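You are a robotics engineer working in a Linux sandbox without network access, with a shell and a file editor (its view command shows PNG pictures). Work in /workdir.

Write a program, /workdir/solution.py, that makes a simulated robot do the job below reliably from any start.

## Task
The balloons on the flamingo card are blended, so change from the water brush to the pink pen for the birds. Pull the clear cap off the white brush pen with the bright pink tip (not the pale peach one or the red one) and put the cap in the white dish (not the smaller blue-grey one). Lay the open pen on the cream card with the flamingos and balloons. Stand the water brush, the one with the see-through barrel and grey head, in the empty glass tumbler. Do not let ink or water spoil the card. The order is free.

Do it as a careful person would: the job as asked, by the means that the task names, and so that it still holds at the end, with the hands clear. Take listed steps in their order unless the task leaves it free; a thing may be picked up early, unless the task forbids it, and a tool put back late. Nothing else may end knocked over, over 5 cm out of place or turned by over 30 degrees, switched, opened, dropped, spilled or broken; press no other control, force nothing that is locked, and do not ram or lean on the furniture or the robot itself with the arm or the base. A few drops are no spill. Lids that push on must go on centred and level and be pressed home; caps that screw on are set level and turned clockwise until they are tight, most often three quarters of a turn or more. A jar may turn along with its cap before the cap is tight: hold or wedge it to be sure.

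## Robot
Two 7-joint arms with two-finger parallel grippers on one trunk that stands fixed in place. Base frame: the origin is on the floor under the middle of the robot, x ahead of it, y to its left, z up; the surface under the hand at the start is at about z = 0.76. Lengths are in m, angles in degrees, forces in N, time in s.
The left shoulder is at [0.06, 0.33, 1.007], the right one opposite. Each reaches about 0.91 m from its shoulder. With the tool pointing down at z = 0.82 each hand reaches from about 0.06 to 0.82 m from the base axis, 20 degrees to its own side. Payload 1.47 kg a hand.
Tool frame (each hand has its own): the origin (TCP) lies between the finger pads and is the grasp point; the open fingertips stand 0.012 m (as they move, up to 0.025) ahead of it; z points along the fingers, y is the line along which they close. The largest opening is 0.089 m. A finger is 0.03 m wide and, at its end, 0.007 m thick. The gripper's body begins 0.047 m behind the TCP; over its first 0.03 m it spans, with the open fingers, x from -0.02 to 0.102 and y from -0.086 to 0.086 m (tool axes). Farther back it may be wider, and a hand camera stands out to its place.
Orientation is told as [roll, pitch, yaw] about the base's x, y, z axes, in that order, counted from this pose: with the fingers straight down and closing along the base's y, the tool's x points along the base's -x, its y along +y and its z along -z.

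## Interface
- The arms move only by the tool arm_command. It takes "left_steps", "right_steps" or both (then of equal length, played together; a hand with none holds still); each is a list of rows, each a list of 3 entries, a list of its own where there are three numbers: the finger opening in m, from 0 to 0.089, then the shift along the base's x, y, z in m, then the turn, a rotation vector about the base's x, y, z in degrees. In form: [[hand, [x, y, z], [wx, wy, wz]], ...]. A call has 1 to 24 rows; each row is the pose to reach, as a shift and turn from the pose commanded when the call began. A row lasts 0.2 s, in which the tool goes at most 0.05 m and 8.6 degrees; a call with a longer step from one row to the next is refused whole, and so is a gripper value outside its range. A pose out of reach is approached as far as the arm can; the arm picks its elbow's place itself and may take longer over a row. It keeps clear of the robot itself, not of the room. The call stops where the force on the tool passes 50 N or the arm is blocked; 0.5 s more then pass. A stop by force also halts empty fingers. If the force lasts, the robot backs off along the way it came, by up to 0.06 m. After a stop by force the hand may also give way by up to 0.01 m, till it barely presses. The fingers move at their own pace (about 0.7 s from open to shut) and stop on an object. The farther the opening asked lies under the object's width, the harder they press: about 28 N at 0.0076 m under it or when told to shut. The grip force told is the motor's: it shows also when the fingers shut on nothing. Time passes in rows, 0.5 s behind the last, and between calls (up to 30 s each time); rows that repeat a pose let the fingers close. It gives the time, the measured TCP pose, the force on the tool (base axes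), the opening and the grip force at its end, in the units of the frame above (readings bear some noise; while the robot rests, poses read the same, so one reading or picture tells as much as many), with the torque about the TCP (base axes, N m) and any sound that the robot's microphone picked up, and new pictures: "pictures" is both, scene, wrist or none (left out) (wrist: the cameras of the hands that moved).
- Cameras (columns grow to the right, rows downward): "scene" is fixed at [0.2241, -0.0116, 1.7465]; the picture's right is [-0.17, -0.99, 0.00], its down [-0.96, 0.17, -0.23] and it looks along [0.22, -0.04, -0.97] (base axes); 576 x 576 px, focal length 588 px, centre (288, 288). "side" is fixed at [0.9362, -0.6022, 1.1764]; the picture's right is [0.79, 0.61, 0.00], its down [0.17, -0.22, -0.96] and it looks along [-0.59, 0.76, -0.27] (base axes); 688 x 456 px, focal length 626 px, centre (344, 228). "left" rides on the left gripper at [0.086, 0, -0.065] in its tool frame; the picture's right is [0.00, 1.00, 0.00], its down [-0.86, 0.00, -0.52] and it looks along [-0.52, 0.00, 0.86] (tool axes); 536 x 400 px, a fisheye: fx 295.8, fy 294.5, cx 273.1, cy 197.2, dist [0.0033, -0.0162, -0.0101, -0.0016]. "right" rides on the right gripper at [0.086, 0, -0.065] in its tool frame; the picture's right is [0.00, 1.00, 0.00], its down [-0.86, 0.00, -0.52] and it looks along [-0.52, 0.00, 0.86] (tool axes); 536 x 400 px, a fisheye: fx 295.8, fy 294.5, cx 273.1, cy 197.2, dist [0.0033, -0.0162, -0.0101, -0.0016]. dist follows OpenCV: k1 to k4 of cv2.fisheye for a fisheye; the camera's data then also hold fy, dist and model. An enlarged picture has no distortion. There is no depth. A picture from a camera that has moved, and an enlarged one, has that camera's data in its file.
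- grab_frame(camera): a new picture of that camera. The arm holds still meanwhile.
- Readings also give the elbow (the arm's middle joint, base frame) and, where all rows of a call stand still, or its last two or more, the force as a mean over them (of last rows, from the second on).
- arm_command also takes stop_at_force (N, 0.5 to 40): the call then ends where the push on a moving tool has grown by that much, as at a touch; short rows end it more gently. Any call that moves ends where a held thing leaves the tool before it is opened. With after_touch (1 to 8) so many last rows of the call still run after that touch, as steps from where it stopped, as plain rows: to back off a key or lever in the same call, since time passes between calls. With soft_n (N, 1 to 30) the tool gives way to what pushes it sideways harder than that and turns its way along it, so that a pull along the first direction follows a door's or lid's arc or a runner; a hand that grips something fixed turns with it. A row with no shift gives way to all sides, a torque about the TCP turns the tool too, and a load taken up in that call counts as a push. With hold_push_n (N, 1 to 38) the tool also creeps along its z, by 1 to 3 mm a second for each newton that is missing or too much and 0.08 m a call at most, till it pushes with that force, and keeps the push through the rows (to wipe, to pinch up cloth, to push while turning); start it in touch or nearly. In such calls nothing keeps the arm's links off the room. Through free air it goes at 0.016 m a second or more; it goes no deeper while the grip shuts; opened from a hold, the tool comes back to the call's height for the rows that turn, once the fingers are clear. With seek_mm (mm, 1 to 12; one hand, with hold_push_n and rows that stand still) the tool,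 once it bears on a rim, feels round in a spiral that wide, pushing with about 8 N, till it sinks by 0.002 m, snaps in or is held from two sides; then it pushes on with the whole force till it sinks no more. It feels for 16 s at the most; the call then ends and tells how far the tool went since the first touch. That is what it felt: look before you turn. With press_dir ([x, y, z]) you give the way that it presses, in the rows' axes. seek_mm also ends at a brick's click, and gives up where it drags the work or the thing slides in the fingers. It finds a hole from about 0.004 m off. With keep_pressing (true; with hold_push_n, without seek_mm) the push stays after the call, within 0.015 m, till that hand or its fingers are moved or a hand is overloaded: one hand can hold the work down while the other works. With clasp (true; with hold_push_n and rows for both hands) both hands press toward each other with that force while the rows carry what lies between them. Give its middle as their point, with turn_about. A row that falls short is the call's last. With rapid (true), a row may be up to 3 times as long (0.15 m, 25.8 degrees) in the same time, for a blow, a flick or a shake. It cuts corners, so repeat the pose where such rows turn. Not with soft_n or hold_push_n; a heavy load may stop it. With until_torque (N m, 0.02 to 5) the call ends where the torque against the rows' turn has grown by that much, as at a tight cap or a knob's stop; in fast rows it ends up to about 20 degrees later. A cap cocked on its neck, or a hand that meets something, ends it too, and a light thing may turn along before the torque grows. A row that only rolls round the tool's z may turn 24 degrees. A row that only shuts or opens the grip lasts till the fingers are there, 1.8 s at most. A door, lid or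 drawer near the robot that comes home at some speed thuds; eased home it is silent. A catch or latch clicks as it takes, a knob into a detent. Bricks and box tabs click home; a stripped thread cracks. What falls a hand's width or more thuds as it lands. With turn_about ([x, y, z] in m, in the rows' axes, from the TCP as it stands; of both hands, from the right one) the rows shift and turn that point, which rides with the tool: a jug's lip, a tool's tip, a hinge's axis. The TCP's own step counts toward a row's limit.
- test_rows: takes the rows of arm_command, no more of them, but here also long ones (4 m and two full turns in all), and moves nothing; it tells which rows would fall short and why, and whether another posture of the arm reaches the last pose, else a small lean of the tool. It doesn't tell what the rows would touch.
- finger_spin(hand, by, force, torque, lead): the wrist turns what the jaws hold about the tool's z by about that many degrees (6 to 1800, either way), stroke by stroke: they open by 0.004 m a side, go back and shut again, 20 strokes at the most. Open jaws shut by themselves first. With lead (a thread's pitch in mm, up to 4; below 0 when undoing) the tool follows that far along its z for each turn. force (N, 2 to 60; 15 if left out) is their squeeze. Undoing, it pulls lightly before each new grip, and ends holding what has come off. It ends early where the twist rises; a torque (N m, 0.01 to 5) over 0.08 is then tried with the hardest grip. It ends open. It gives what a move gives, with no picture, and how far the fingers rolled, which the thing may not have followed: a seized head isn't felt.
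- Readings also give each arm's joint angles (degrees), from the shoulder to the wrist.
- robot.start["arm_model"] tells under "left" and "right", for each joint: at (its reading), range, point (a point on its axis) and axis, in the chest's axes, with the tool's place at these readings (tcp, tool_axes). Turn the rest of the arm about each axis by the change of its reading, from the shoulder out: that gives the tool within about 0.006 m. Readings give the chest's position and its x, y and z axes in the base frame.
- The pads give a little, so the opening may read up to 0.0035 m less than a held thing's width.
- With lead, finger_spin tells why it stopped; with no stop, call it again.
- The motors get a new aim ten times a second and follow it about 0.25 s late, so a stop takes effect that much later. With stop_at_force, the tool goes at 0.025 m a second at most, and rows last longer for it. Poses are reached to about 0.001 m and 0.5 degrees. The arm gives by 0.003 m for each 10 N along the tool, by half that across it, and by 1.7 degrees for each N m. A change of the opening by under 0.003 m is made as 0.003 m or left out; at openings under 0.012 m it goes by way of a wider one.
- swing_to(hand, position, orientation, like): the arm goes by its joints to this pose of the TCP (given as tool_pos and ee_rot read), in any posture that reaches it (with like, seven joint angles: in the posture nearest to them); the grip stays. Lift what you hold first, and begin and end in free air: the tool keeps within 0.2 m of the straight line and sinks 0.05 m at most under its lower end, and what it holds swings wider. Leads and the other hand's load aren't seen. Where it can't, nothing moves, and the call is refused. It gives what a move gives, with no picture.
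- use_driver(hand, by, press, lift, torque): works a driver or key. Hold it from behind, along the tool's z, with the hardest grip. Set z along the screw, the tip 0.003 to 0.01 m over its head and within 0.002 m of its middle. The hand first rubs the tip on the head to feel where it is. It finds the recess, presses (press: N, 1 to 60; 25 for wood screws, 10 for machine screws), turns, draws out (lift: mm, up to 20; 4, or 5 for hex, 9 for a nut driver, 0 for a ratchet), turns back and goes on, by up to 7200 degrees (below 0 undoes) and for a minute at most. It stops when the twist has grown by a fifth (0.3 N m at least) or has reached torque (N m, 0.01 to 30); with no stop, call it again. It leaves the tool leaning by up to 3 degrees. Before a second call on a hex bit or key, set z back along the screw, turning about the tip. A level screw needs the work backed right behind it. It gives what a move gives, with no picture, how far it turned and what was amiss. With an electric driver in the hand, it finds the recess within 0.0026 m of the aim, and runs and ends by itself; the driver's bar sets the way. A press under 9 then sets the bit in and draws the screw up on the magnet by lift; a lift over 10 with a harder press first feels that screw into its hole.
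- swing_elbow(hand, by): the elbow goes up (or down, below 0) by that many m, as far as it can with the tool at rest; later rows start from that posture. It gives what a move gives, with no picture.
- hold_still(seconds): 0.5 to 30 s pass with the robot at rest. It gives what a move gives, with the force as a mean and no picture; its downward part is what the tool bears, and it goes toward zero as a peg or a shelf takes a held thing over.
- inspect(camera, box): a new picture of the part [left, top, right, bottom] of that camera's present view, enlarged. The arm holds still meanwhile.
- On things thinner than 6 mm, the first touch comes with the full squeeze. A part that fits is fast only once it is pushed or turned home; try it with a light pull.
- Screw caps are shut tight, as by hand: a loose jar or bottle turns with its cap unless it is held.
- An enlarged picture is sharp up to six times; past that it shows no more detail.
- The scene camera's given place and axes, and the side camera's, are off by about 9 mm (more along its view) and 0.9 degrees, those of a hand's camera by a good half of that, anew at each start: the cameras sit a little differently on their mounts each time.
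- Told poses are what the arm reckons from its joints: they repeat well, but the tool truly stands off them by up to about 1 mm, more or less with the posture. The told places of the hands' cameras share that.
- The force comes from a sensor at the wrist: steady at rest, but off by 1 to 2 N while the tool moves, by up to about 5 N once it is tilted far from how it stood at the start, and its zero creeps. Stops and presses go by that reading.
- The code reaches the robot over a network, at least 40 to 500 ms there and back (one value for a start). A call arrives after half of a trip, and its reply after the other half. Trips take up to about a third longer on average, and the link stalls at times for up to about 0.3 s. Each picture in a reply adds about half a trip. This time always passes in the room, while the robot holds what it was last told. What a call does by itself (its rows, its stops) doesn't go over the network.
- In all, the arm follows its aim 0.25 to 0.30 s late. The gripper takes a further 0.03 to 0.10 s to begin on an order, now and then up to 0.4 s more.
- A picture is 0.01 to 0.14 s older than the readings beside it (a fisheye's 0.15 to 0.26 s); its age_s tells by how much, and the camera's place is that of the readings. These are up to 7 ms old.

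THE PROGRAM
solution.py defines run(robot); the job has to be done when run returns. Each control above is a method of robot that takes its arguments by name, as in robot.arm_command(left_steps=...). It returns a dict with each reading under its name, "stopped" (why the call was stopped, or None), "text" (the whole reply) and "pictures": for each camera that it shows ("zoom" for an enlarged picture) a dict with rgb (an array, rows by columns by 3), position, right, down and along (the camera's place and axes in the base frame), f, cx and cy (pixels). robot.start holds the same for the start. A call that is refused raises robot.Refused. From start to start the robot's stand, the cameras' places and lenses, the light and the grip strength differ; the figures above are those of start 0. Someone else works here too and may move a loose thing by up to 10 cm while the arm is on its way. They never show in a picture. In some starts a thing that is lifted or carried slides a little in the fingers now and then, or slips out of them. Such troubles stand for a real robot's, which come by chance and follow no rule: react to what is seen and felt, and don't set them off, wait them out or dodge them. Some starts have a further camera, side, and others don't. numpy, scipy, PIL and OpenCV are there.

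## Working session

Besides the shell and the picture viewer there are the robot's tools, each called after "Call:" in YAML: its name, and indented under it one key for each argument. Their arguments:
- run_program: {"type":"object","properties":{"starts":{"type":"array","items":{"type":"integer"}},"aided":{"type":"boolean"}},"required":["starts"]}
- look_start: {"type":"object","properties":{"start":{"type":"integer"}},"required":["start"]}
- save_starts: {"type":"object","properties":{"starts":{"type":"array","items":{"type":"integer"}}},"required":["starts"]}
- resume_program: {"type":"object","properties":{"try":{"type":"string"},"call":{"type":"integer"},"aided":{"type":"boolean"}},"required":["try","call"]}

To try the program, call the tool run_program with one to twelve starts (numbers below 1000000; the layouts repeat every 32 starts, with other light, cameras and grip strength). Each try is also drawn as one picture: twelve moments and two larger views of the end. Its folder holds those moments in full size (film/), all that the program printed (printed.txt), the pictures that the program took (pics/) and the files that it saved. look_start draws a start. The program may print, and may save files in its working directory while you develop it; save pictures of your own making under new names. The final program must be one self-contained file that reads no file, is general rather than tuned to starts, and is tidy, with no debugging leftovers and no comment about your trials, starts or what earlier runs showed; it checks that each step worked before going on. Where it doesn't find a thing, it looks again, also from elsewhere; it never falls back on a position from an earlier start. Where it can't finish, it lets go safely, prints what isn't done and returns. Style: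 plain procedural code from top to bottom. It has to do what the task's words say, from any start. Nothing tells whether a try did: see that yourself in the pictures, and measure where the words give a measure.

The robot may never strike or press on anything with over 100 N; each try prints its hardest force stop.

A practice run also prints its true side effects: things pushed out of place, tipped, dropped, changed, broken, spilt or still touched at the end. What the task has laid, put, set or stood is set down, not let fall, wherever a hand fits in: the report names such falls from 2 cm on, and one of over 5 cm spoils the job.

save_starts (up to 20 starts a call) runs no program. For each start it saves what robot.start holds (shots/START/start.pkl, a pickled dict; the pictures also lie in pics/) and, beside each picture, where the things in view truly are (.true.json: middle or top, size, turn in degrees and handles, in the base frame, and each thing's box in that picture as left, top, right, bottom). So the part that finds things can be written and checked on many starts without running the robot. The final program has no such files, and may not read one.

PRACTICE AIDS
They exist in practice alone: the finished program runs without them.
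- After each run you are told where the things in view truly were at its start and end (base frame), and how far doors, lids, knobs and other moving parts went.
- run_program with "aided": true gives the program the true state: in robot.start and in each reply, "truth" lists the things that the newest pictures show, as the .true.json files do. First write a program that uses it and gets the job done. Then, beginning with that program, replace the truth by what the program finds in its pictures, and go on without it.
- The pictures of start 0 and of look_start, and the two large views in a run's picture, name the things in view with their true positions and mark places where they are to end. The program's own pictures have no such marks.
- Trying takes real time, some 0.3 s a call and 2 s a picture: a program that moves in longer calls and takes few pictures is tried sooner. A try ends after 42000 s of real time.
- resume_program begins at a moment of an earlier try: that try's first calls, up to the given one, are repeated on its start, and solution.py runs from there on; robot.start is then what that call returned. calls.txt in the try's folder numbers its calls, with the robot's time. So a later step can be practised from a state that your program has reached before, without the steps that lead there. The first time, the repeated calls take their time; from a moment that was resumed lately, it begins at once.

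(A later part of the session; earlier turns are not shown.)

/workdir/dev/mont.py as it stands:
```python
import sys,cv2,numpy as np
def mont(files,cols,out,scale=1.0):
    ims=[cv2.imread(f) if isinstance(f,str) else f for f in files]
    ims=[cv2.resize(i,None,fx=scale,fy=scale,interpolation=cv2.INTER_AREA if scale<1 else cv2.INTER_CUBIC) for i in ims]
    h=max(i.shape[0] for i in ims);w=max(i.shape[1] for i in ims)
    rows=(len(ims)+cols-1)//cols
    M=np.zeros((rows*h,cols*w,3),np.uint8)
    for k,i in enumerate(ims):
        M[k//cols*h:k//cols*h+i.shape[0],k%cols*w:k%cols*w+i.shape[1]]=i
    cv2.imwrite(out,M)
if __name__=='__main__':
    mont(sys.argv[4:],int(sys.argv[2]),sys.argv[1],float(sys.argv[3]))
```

```bash
cd /workdir && ls && cat dev/base2.py && cat dev/aided1.py
```

```text
dev
pics
runs
shots
solution.py
start0
view
import numpy as np, cv2, pickle
np.set_printoptions(suppress=True,linewidth=200)
from scipy.spatial.transform import Rotation as Rot
DOWN = np.diag([-1.0, 1.0, -1.0])
UP = np.array([0,0,1.0])
SH={'left':np.array([0.06,0.33,1.007]),'right':np.array([0.06,-0.33,1.007])}
S = {'jaw':{'left':0.089,'right':0.089}}
def wrap(a): return (a+180)%360-180
def level(h): return np.array([np.cos(np.radians(h)),np.sin(np.radians(h)),0])
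def bearing(v): return np.degrees(np.arctan2(v[1],v[0]))
def axes(h,t=0,r=0):
    return Rot.from_euler('ZXY',[h,r,-t],degrees=True).as_matrix()@np.diag([1.,-1,-1])
def angles(R):
    h,r,t=Rot.from_matrix(R@np.diag([1.,-1,-1])).as_euler('ZXY',degrees=True); return np.array([h,-t,r])
def pose(h):
    r=S['r']; return np.array(r[h+'_tool_pos']), Rot.from_euler('xyz',r[h+'_ee_rot'],degrees=True).as_matrix()@DOWN
def path(h,p,R,n):
    p0,R0=pose(h); a0,a1=angles(R0),angles(R)
    b0,b1=bearing(p0-SH[h]),bearing(p-SH[h])
    q=S['r'][h+'_joint angles'][6]*(1 if h=='left' else -1)
    a0[0]=b0+q+wrap(a0[0]-b0-q); a1[0]=b1+wrap(a1[0]-b1)
    if abs(wrap(a1[0]-a0[0]))<12: a1[0]=a0[0]+wrap(a1[0]-a0[0])
    if n is None: return np.linalg.norm(p-p0),np.linalg.norm(a1-a0)
    return [(p0+(p-p0)*k/n,axes(*(a0+(a1-a0)*k/n))) for k in range(n+1)]
def move(robot, goals, speed=0.035, turn=7.5, **kw):
    goals={h:(np.array(p,float) if p is not None else pose(h)[0],R if R is not None else pose(h)[1]) for h,(p,R) in goals.items()}
    n=1
    for h,(p,R) in goals.items():
        d,a=path(h,p,R,None); n=max(n,int(np.ceil(d/speed)),int(np.ceil(a/turn)))
    P={h:path(h,p,R,n) for h,(p,R) in goals.items()}
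    for i in range(0,n,22):
        a={h+'_steps':[[S['jaw'][h],(p-w[i][0]).tolist(),Rot.from_matrix(R@w[i][1].T).as_rotvec(degrees=True).tolist()] for p,R in w[i+1:i+23]] for h,w in P.items()}
        S['r']=robot.arm_command(**a,**kw)
        if S['r']['stopped']: break
    extra=[l for l in S['r']['text'].split('\n') if not l.startswith(('left_','right_','chest','t:')) and 'allow a turn' not in l]
    if extra: print('   EXTRA',str(extra).replace('hand out of reach, approached as far as the arm can','')[:130])
    for h,(p,R) in goals.items():
        print('  t',S['r']['t'],h,'err',np.round((pose(h)[0]-p)*1000,1),np.round(angles(pose(h)[1]),1),'F',S['r'][h+'_contact_force'],'o',S['r'][h+'_opening'],S['r'][h+'_finger_force'],np.round(S['r'][h+'_joint angles']))
    return S['r']
def jaws(robot,h,o,**kw):
    S['jaw'][h]=o
    S['r']=robot.arm_command(**{h+'_steps':[[o,[0,0,0],[0,0,0]]]*2},**kw)
    print('  jaws',h,o,S['r'][h+'_opening'],S['r'][h+'_finger_force'],S['r'][h+'_contact_force'],S['r']['stopped'])
def proj(c,P):
    d=np.atleast_2d(P)-c['position']
    x,y,z=d@c['right'],d@c['down'],d@c['along']
    if c.get('model')=='fisheye':
        r=np.hypot(x,y)+1e-12;t=np.arctan2(r,z);k=c['dist']
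        td=t*(1+k[0]*t**2+k[1]*t**4+k[2]*t**6+k[3]*t**8)
        return np.stack([c['cx']+c['f']*td*x/r,c['cy']+c['fy']*td*y/r],-1)
    return np.stack([c['cx']+c['f']*x/z,c['cy']+c.get('fy',c['f'])*y/z],-1)
T={}
import builtins
LOG=open("log.txt","w",buffering=1)
def print(*a): builtins.print(*a,file=LOG)
NAMES={'foxglove brush pen':'pen','water brush':'brush','brush head':'head','tumbler':'glass','bead dish':'dish','flamingo card':'card'}
def truth(tag='',show=()):
    tr=S['r']['truth']
    for t in tr:
        if t['name'] in NAMES:
            k=NAMES[t['name']]
            if k in T and k not in show and k!='head' and np.linalg.norm(T[k]-t['centre'])>0.004: print('MOVED',tag,k,T[k],t['centre'],t.get('yaw'))
            T[k]=np.array(t['centre']); T[k+'_']=t
    T.setdefault('others',T['card']-[0.719,0.052,0.765]+np.array([[0.636,0.196,0.771],[0.646,0.15,0.771],[0.653,0.204,0.771]]))
    caps=[t for t in tr if t['name']=='pen cap' and np.linalg.norm(T['others']-t['centre'],axis=1).min()>0.015 and t['centre'][0]<0.8]
    T['capseen']=bool(caps)
    if caps:
        ref=T.get('cap',T['pen'])
        t=min(caps,key=lambda t:np.linalg.norm(ref-t['centre']))
        T['cap']=np.array(t['centre']);T['cap_']=t
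    print(tag,[(k,T[k+'_']['centre'],T[k+'_'].get('tilt'),T[k+'_'].get('yaw')) for k in show])

def elbow(robot,h):
    try: S['r']=robot.swing_elbow(hand=h,by=0.2)
    except robot.Refused as e: print('refused',e); return
    print('  elbow',h,S['r']['t'],np.round(S['r'][h+'_joint angles']),S['r']['stopped'])
import numpy as np, cv2, pickle
np.set_printoptions(suppress=True,linewidth=200)
from scipy.spatial.transform import Rotation as Rot
DOWN = np.diag([-1.0, 1.0, -1.0])
UP = np.array([0,0,1.0])
SH={'left':np.array([0.06,0.33,1.007]),'right':np.array([0.06,-0.33,1.007])}
S = {'jaw':{'left':0.089,'right':0.089}}
def wrap(a): return (a+180)%360-180
def level(h): return np.array([np.cos(np.radians(h)),np.sin(np.radians(h)),0])
def bearing(v): return np.degrees(np.arctan2(v[1],v[0]))
def axes(h,t=0,r=0):
    return Rot.from_euler('ZXY',[h,r,-t],degrees=True).as_matrix()@np.diag([1.,-1,-1])
def angles(R):
    h,r,t=Rot.from_matrix(R@np.diag([1.,-1,-1])).as_euler('ZXY',degrees=True); return np.array([h,-t,r])
def pose(h):
    r=S['r']; return np.array(r[h+'_tool_pos']), Rot.from_euler('xyz',r[h+'_ee_rot'],degrees=True).as_matrix()@DOWN
def path(h,p,R,n):
    p0,R0=pose(h); a0,a1=angles(R0),angles(R)
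    b0,b1=bearing(p0-SH[h]),bearing(p-SH[h])
    q=S['r'][h+'_joint angles'][6]*(1 if h=='left' else -1)
    a0[0]=b0+q+wrap(a0[0]-b0-q); a1[0]=b1+wrap(a1[0]-b1)
    if abs(wrap(a1[0]-a0[0]))<12: a1[0]=a0[0]+wrap(a1[0]-a0[0])
    if n is None: return np.linalg.norm(p-p0),np.linalg.norm(a1-a0)
    return [(p0+(p-p0)*k/n,axes(*(a0+(a1-a0)*k/n))) for k in range(n+1)]
def move(robot, goals, speed=0.035, turn=7.5, **kw):
    goals={h:(np.array(p,float) if p is not None else pose(h)[0],R if R is not None else pose(h)[1]) for h,(p,R) in goals.items()}
    n=1
    for h,(p,R) in goals.items():
        d,a=path(h,p,R,None); n=max(n,int(np.ceil(d/speed)),int(np.ceil(a/turn)))
    P={h:path(h,p,R,n) for h,(p,R) in goals.items()}
    for i in range(0,n,22):
        a={h+'_steps':[[S['jaw'][h],(p-w[i][0]).tolist(),Rot.from_matrix(R@w[i][1].T).as_rotvec(degrees=True).tolist()] for p,R in w[i+1:i+23]] for h,w in P.items()}
        S['r']=robot.arm_command(**a,**kw)
        if S['r']['stopped']: break
    extra=[l for l in S['r']['text'].split('\n') if not l.startswith(('left_','right_','chest','t:')) and 'allow a turn' not in l]
    if extra: print('   EXTRA',str(extra).replace('hand out of reach, approached as far as the arm can','')[:130])
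    for h,(p,R) in goals.items():
        print('  t',S['r']['t'],h,'err',np.round((pose(h)[0]-p)*1000,1),np.round(angles(pose(h)[1]),1),'F',S['r'][h+'_contact_force'],'o',S['r'][h+'_opening'],S['r'][h+'_finger_force'],np.round(S['r'][h+'_joint angles']))
    return S['r']
def jaws(robot,h,o,**kw):
    S['jaw'][h]=o
    S['r']=robot.arm_command(**{h+'_steps':[[o,[0,0,0],[0,0,0]]]*2},**kw)
    print('  jaws',h,o,S['r'][h+'_opening'],S['r'][h+'_finger_force'],S['r'][h+'_contact_force'],S['r']['stopped'])
def proj(c,P):
    d=np.atleast_2d(P)-c['position']
    x,y,z=d@c['right'],d@c['down'],d@c['along']
    if c.get('model')=='fisheye':
        r=np.hypot(x,y)+1e-12;t=np.arctan2(r,z);k=c['dist']
        td=t*(1+k[0]*t**2+k[1]*t**4+k[2]*t**6+k[3]*t**8)
        return np.stack([c['cx']+c['f']*td*x/r,c['cy']+c['fy']*td*y/r],-1)
    return np.stack([c['cx']+c['f']*x/z,c['cy']+c.get('fy',c['f'])*y/z],-1)
T={}
NAMES={'foxglove brush pen':'pen','water brush':'brush','brush head':'head','tumbler':'glass','bead dish':'dish','flamingo card':'card'}
def truth(tag='',show=()):
    tr=S['r']['truth']
    for t in tr:
        if t['name'] in NAMES:
            k=NAMES[t['name']]
            if k in T and k not in show and k!='head' and np.linalg.norm(T[k]-t['centre'])>0.004: print('MOVED',tag,k,T[k],t['centre'],t.get('yaw'))
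            T[k]=np.array(t['centre']); T[k+'_']=t
    T.setdefault('others',T['card']-[0.719,0.052,0.765]+np.array([[0.636,0.196,0.771],[0.646,0.15,0.771],[0.653,0.204,0.771]]))
    caps=[t for t in tr if t['name']=='pen cap' and np.linalg.norm(T['others']-t['centre'],axis=1).min()>0.015 and t['centre'][0]<0.8]
    T['capseen']=bool(caps)
    if caps:
        ref=T.get('cap',T['pen'])
        t=min(caps,key=lambda t:np.linalg.norm(ref-t['centre']))
        T['cap']=np.array(t['centre']);T['cap_']=t
    print(tag,[(k,T[k+'_']['centre'],T[k+'_'].get('tilt'),T[k+'_'].get('yaw')) for k in show])

def elbow(robot,h):
    try: S['r']=robot.swing_elbow(hand=h,by=0.2)
    except robot.Refused as e: print('refused',e); return
    print('  elbow',h,S['r']['t'],np.round(S['r'][h+'_joint angles']),S['r']['stopped'])
def run(robot):
    S['r']=robot.start; truth()
    S['jaw']={'left':0.04,'right':0.05}
    TL=20
    for k in range(2):
        b=T['brush'].copy(); R=axes(bearing(b-SH['right'])+150,-20)
        move(robot,{'right':([b[0],b[1],0.96],R)},pictures='both'); truth('over brush')
    b=T['brush'].copy(); g=np.array([b[0],b[1],0.868])
    move(robot,{'right':(g-R@[0,0,0.012],R)},speed=0.02,pictures='wrist'); truth('at brush')
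    jaws(robot,'right',0.0)
    move(robot,{'right':(pose('right')[0]+[0,0,0.105],R)},speed=0.02,pictures='wrist'); truth('lift',['brush','head'])
    for k in range(2):
        t=T['glass']; R=axes(bearing(t-SH['right'])+150,-20)
        move(robot,{'right':(np.array([t[0],t[1],0.973])-R@[0,0,0.012],R)},speed=0.02,pictures='both'); truth('over glass',['brush','head'])
    move(robot,{'right':(pose('right')[0]-[0,0,0.07],R)},speed=0.02)
    move(robot,{'right':(pose('right')[0]-[0,0,0.032],R)},speed=0.002,stop_at_force=3,pictures='wrist'); truth('down',['brush','head'])
    jaws(robot,'right',0.03)
    move(robot,{'right':(pose('right')[0]+[0,0,0.09],R)},speed=0.02,pictures='both'); truth('off',['brush','head'])
    # pen
    for k in range(2):
        a=T['cap']-T['pen']; h=bearing(a); a=level(h)
        g=T['pen']-0.015*a; R=axes(h,TL)
        move(robot,{'left':([g[0],g[1],0.85],R),'right':([0.35,-0.25,1.02],axes(20,0))},pictures='both'); truth('over pen')
    elbow(robot,'right')
    move(robot,{'left':([g[0],g[1],0.80],R)},speed=0.02)
    S['jaw']['left']=0.03
    move(robot,{'left':([g[0],g[1],0.78],R)},speed=0.002,stop_at_force=3)
    print('touch',pose('left')[0])
    move(robot,{'left':(pose('left')[0]+[0,0,0.001],R)},speed=0.002)
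    jaws(robot,'left',0.0,pictures='both'); truth('grip',['pen','cap'])
    move(robot,{'left':(pose('left')[0]+[0,0,0.04],R)},speed=0.01,pictures='both'); truth('lift',['pen','cap'])
    W=np.array([T['dish'][0]-0.02,T['dish'][1]-0.15,0.83]); H=-155
    move(robot,{'left':(W,axes(H,TL,30))},speed=0.02,pictures='both'); truth('work',['pen','cap'])
    a=level(H); c=T['pen']+0.056*a
    R=axes(H+180,25,30); off=np.array([-0.006,0,0.016])
    S['jaw']['right']=0.035
    back=axes(H+180,0,30)[:,2]
    move(robot,{'right':(c-R@off-0.12*back+0.06*a,R)},pictures='both')
    move(robot,{'right':(c-R@off-0.04*back,R)},pictures='both')
    move(robot,{'right':(c-R@off,R)},speed=0.01,pictures='both'); truth('at cap',['pen','cap']); robot.grab_frame(camera='left')
    if 'side' in robot.start['pictures']: robot.grab_frame(camera='side')
    jaws(robot,'right',0.0,pictures='both'); truth('grip cap',['pen','cap'])
    for k in range(6):
        S['r']=robot.arm_command(right_steps=[[0,(a*0.002).tolist(),[0,0,0]]]); print('pull',np.round(np.dot(S['r']['right_contact_force'],a),1),S['r']['left_contact_force'],S['r']['stopped'])
    move(robot,{'right':(pose('right')[0]+0.05*a,R)},speed=0.005,pictures='both'); truth('pulled',['pen','cap']); robot.grab_frame(camera='left')
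    move(robot,{'right':(pose('right')[0]+[0,-0.06,0],axes(H+180,25,30)),'left':(W,axes(H,TL))},speed=0.02,pictures='both'); truth('apart',['pen','cap'])
    move(robot,{'left':(W+[0.06,0,0],axes(-80,TL))}); elbow(robot,'left')
    move(robot,{'left':(W+[0.14,0,0],axes(0,TL))},pictures='both'); truth('turned',['pen','cap'])
    for k in range(2):
        cc=np.array(T['card_']['own_corners']); h=bearing(cc[3]-cc[0]); R=axes(h,TL); g=T['card']-0.015*level(h)
        move(robot,{'left':([g[0],g[1],0.83],R)},speed=0.02,pictures='both'); truth('over card',['pen','cap'])
    move(robot,{'left':([g[0],g[1],0.7965],R)},speed=0.004,stop_at_force=2,pictures='both'); truth('down',['pen','card','cap'])
    jaws(robot,'left',0.016,pictures='wrist'); truth('open',['pen','card','cap'])
    move(robot,{'left':([g[0],g[1],0.85],R)},speed=0.01,pictures='both'); truth('off',['pen','card','cap'])
    move(robot,{'left':([0.55,0.25,1.0],axes(0,0))})
    move(robot,{'left':([0.42,0.55,1.0],axes(40,0))})
    for k in range(2):
        d=T['dish']; R=axes(bearing(d-SH['right']),25)
        move(robot,{'right':([d[0],d[1],0.84],R)},speed=0.02,pictures='both'); truth('over dish',['pen','cap'])
    move(robot,{'right':([d[0],d[1],0.785],R)},speed=0.002,stop_at_force=3,pictures='wrist'); truth('down',['cap']); print(pose('right')[0])
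    jaws(robot,'right',0.02,pictures='wrist'); truth('open',['cap'])
    move(robot,{'right':([d[0],d[1],0.88],R)},speed=0.02,pictures='both'); truth('off',['pen','cap'])
    move(robot,{'right':([0.40,0.0,1.02],axes(40,0))},pictures='both'); truth('end',['pen','cap','brush'])
```

```bash
cd /workdir && cat dev/probe_pull.py && ls runs | head -100 | tr '\n' ' ' && ls shots/0 shots/0/pics && cat shots/0/pics/000_scene.true.json | head -c 5000
```

```text
import numpy as np, cv2, pickle
np.set_printoptions(suppress=True,linewidth=200)
from scipy.spatial.transform import Rotation as Rot
DOWN = np.diag([-1.0, 1.0, -1.0])
UP = np.array([0,0,1.0])
SH={'left':np.array([0.06,0.33,1.007]),'right':np.array([0.06,-0.33,1.007])}
S = {'jaw':{'left':0.089,'right':0.089}}
def wrap(a): return (a+180)%360-180
def level(h): return np.array([np.cos(np.radians(h)),np.sin(np.radians(h)),0])
def bearing(v): return np.degrees(np.arctan2(v[1],v[0]))
def axes(h,t=0,r=0):
    return Rot.from_euler('ZXY',[h,r,-t],degrees=True).as_matrix()@np.diag([1.,-1,-1])
def angles(R):
    h,r,t=Rot.from_matrix(R@np.diag([1.,-1,-1])).as_euler('ZXY',degrees=True); return np.array([h,-t,r])
def pose(h):
    r=S['r']; return np.array(r[h+'_tool_pos']), Rot.from_euler('xyz',r[h+'_ee_rot'],degrees=True).as_matrix()@DOWN
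def path(h,p,R,n):
    p0,R0=pose(h); a0,a1=angles(R0),angles(R)
    b0,b1=bearing(p0-SH[h]),bearing(p-SH[h])
    q=S['r'][h+'_joint angles'][6]*(1 if h=='left' else -1)
    a0[0]=b0+q+wrap(a0[0]-b0-q); a1[0]=b1+wrap(a1[0]-b1)
    if abs(wrap(a1[0]-a0[0]))<12: a1[0]=a0[0]+wrap(a1[0]-a0[0])
    if n is None: return np.linalg.norm(p-p0),np.linalg.norm(a1-a0)
    return [(p0+(p-p0)*k/n,axes(*(a0+(a1-a0)*k/n))) for k in range(n+1)]
def move(robot, goals, speed=0.035, turn=7.5, **kw):
    goals={h:(np.array(p,float) if p is not None else pose(h)[0],R if R is not None else pose(h)[1]) for h,(p,R) in goals.items()}
    n=1
    for h,(p,R) in goals.items():
        d,a=path(h,p,R,None); n=max(n,int(np.ceil(d/speed)),int(np.ceil(a/turn)))
    P={h:path(h,p,R,n) for h,(p,R) in goals.items()}
    for i in range(0,n,22):
        a={h+'_steps':[[S['jaw'][h],(p-w[i][0]).tolist(),Rot.from_matrix(R@w[i][1].T).as_rotvec(degrees=True).tolist()] for p,R in w[i+1:i+23]] for h,w in P.items()}
        S['r']=robot.arm_command(**a,**kw)
        if S['r']['stopped']: break
    extra=[l for l in S['r']['text'].split('\n') if not l.startswith(('left_','right_','chest','t:')) and 'allow a turn' not in l]
    if extra: print('   EXTRA',str(extra).replace('hand out of reach, approached as far as the arm can','')[:130])
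    for h,(p,R) in goals.items():
        print('  t',S['r']['t'],h,'err',np.round((pose(h)[0]-p)*1000,1),np.round(angles(pose(h)[1]),1),'F',S['r'][h+'_contact_force'],'o',S['r'][h+'_opening'],S['r'][h+'_finger_force'],np.round(S['r'][h+'_joint angles']))
    return S['r']
def jaws(robot,h,o,**kw):
    S['jaw'][h]=o
    S['r']=robot.arm_command(**{h+'_steps':[[o,[0,0,0],[0,0,0]]]*2},**kw)
    print('  jaws',h,o,S['r'][h+'_opening'],S['r'][h+'_finger_force'],S['r'][h+'_contact_force'],S['r']['stopped'])
def proj(c,P):
    d=np.atleast_2d(P)-c['position']
    x,y,z=d@c['right'],d@c['down'],d@c['along']
    if c.get('model')=='fisheye':
        r=np.hypot(x,y)+1e-12;t=np.arctan2(r,z);k=c['dist']
        td=t*(1+k[0]*t**2+k[1]*t**4+k[2]*t**6+k[3]*t**8)
        return np.stack([c['cx']+c['f']*td*x/r,c['cy']+c['fy']*td*y/r],-1)
    return np.stack([c['cx']+c['f']*x/z,c['cy']+c.get('fy',c['f'])*y/z],-1)
T={}
import builtins
LOG=open("log.txt","w",buffering=1)
def print(*a): builtins.print(*a,file=LOG)
NAMES={'foxglove brush pen':'pen','water brush':'brush','brush head':'head','tumbler':'glass','bead dish':'dish','flamingo card':'card'}
def truth(tag='',show=()):
    tr=S['r']['truth']
    for t in tr:
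        if t['name'] in NAMES:
            k=NAMES[t['name']]
            if k in T and k not in show and k!='head' and np.linalg.norm(T[k]-t['centre'])>0.004: print('MOVED',tag,k,T[k],t['centre'],t.get('yaw'))
            T[k]=np.array(t['centre']); T[k+'_']=t
    T.setdefault('others',T['card']-[0.719,0.052,0.765]+np.array([[0.636,0.196,0.771],[0.646,0.15,0.771],[0.653,0.204,0.771]]))
    caps=[t for t in tr if t['name']=='pen cap' and np.linalg.norm(T['others']-t['centre'],axis=1).min()>0.015 and t['centre'][0]<0.8]
    T['capseen']=bool(caps)
    if caps:
        ref=T.get('cap',T['pen'])
        t=min(caps,key=lambda t:np.linalg.norm(ref-t['centre']))
        T['cap']=np.array(t['centre']);T['cap_']=t
    print(tag,[(k,T[k+'_']['centre'],T[k+'_'].get('tilt'),T[k+'_'].get('yaw')) for k in show])

def elbow(robot,h):
    try: S['r']=robot.swing_elbow(hand=h,by=0.2)
    except robot.Refused as e: print('refused',e); return
    print('  elbow',h,S['r']['t'],np.round(S['r'][h+'_joint angles']),S['r']['stopped'])
def run(robot):
    S['r']=robot.start; truth(); out=[]
    S['jaw']={'left':0.04,'right':0.035}
    TL=20
    T0={k:T[k].copy() for k in ('pen','brush','glass','dish','card')}
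    for k in range(2):
        a=T['cap']-T['pen']; h=bearing(a); a=level(h)
        g=T['pen']-0.015*a; R=axes(h,TL)
        move(robot,{'left':([g[0],g[1],0.85],R),'right':([0.40,-0.25,1.02],axes(20,0))},pictures='scene'); truth('over pen')
    move(robot,{'left':([g[0],g[1],0.7905],R)},speed=0.02); truth('at pen'); p=T['pen'].copy()
    jaws(robot,'left',0.0); out.append(S['r']['left_finger_force'])
    move(robot,{'left':(pose('left')[0]+[0,0,0.04],R)},speed=0.01)
    W=np.array([T['dish'][0]-0.02,T['dish'][1]-0.15,0.83]); H=-155
    move(robot,{'left':(W,axes(H,TL,30))},speed=0.02,pictures='wrist'); truth('work',['pen','cap']); out.append(S['r']['stopped'])
    a=level(H); c=T['pen']+0.056*a
    R=axes(H+180,25,30); off=np.array([-0.002,0,0.008])
    back=axes(H+180,0,30)[:,2]
    move(robot,{'right':(c-R@off-0.12*back+0.06*a,R)})
    move(robot,{'right':(c-R@off-0.04*back,R)})
    move(robot,{'right':(c-R@off,R)},speed=0.01)
    jaws(robot,'right',0.0)
    jaws(robot,'left',0.022)
    move(robot,{'left':(pose('left')[0]+axes(-155,0,30)[:,2]*0.014,None)},speed=0.004)
    jaws(robot,'left',0.0)
    f0=np.dot(S['r']['right_contact_force'],a); F=[]
    for k in range(16):
        r=S['r']=robot.arm_command(right_steps=[[0,(a*0.0015).tolist(),[0,0,0]]],left_steps=[[0,(-a*0.0015).tolist(),[0,0,0]]])
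        F.append(round(-float(np.dot(r['right_contact_force'],a)-f0),1))
        if r.get('heard') or r['stopped']: out+= [r.get('heard'),r['stopped']]; break
    truth('end'); T['pen']=p
    builtins.print(out,F[-4:],[(k,T[k]-T0[k]) for k in T0 if np.linalg.norm(T[k]-T0[k])>0.004])
003_start0 004_start0 005_start0 006_start0 007_start1 007_start10 007_start11 007_start12 007_start2 007_start3 007_start4 007_start5 007_start6 007_start7 007_start8 007_start9 008_start4 009_start4 010_start4 011_start4 012_start13 012_start14 012_start15 012_start16 012_start17 012_start18 012_start19 012_start20 012_start21 012_start22 012_start23 012_start24 013_start15 014_start16 shots/0:
pics
start.pkl

shots/0/pics:
000_left.json
000_left.png
000_left.true.json
000_right.json
000_right.png
000_right.true.json
000_scene.json
000_scene.png
000_scene.true.json
000_side.json
000_side.png
000_side.true.json
{"time_s": 0.0, "things": [{"name": "foxglove brush pen", "centre": [0.384, 0.094, 0.765], "size": [0.01, 0.01, 0.145], "yaw": -90.0, "tilt": 89, "foot_top_z": [0.759, 0.772], "box": [206, 304, 214, 391]}, {"name": "flamingo card", "centre": [0.719, 0.052, 0.765], "corners": [[0.78, 0.019, 0.765], [0.769, 0.1, 0.765], [0.657, 0.085, 0.765], [0.668, 0.003, 0.765]], "top_z": 0.765, "own_corners": [[0.657, 0.085, 0.765], [0.668, 0.003, 0.765], [0.78, 0.019, 0.765], [0.769, 0.1, 0.765]], "lies_open": 1.0, "box": [173, 127, 234, 195]}, {"name": "water brush", "centre": [0.615, -0.055, 0.813], "size": [0.014, 0.014, 0.096], "yaw": -90.0, "tilt": 0, "foot_top_z": [0.765, 0.861], "box": [267, 179, 276, 206]}, {"name": "tumbler", "centre": [0.475, -0.14, 0.806], "size": [0.08, 0.078, 0.092], "yaw": -90.0, "tilt": 0, "foot_top_z": [0.76, 0.852], "box": [315, 231, 363, 290]}, {"name": "pen cap",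 "centre": [0.33, 0.105, 0.766], "size": [0.012, 0.012, 0.049], "yaw": -90.0, "tilt": 89, "foot_top_z": [0.759, 0.773], "box": [204, 365, 213, 396]}, {"name": "brush head", "centre": [0.615, -0.055, 0.881], "size": [0.015, 0.014, 0.057], "yaw": -90.0, "tilt": 0, "foot_top_z": [0.853, 0.91], "box": [266, 167, 275, 187]}, {"name": "bead dish", "centre": [0.475, 0.26, 0.776], "size": [0.1, 0.098, 0.031], "yaw": -90.0, "tilt": 0, "foot_top_z": [0.76, 0.791]}, {"name": "pen cap", "centre": [0.636, 0.196, 0.771], "size": [0.013, 0.013, 0.049], "yaw": -105.0, "tilt": 89, "foot_top_z": [0.762, 0.78], "box": [123, 202, 134, 230]}, {"name": "pen cap", "centre": [0.646, 0.15, 0.771], "size": [0.013, 0.013, 0.049], "yaw": -103.0, "tilt": 89, "foot_top_z": [0.762, 0.78], "box": [149, 192, 159, 220]}]}
```

View /workdir/start0/pics/000_scene.png

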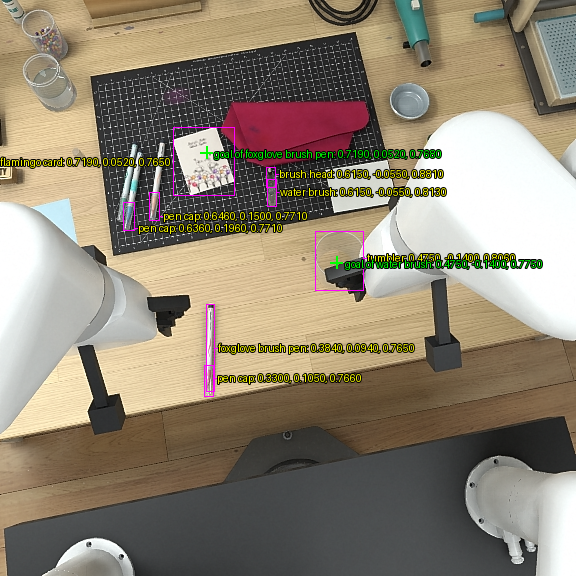

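```bash
cd /workdir && ls runs/007_start1 runs/007_start1/pics | head -150 | tr '\n' ' '; python3 dev/mont.py view/a.png 4 0.8 shots/{1,2,3,4,5,6,7,8}/pics/000_scene.png; python3 dev/mont.py view/b.png 4 0.85 shots/{1,2,3,4}/pics/000_left.png shots/{1,2,3,4}/pics/000_right.png
```

```text
runs/007_start1: calls.txt film film.png pics printed.txt solution.py  runs/007_start1/pics: 000_left.json 000_left.png 000_right.json 000_right.png 000_scene.json 000_scene.png 000_side.json 000_side.png 001_right.json 001_right.png 001_scene.json 001_scene.png 002_right.json 002_right.png 002_scene.json 002_scene.png 003_right.json 003_right.png 005_right.json 005_right.png 007_right.json 007_right.png 007_scene.json 007_scene.png 008_right.json 008_right.png 008_scene.json 008_scene.png 010_right.json 010_right.png 013_right.json 013_right.png 013_scene.json 013_scene.png 014_left.json 014_left.png 014_right.json 014_right.png 014_scene.json 014_scene.png 015_left.json 015_left.png 015_right.json 015_right.png 015_scene.json 015_scene.png 021_left.json 021_left.png 021_scene.json 021_scene.png 022_left.json 022_left.png 022_scene.json 022_scene.png 023_left.json 023_left.png 023_scene.json 023_scene.png 024_right.json 024_right.png 024_scene.json 024_scene.png 025_right.json 025_right.png 025_scene.json 025_scene.png 026_right.json 026_right.png 026_scene.json 026_scene.png 027_left.json 027_left.png 028_side.json 028_side.png 029_right.json 029_right.png 029_scene.json 029_scene.png 037_right.json 037_right.png 037_scene.json 037_scene.png 038_left.json 038_left.png 039_left.json 039_left.png 039_right.json 039_right.png 039_scene.json 039_scene.png 042_left.json 042_left.png 042_scene.json 042_scene.png 043_left.json 043_left.png 043_scene.json 043_scene.png 044_left.json 044_left.png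 044_scene.json 044_scene.png 045_left.json 045_left.png 045_scene.json 045_scene.png 046_left.json 046_left.png 047_left.json 047_left.png 047_scene.json 047_scene.png 051_right.json 051_right.png 051_scene.json 051_scene.png 052_right.json 052_right.png 052_scene.json 052_scene.png 053_right.json 053_right.png 055_right.json 055_right.png 056_right.json 056_right.png 057_right.json 057_right.png 057_scene.json 057_scene.png 058_right.json 058_right.png 058_scene.json 058_scene.png 
```

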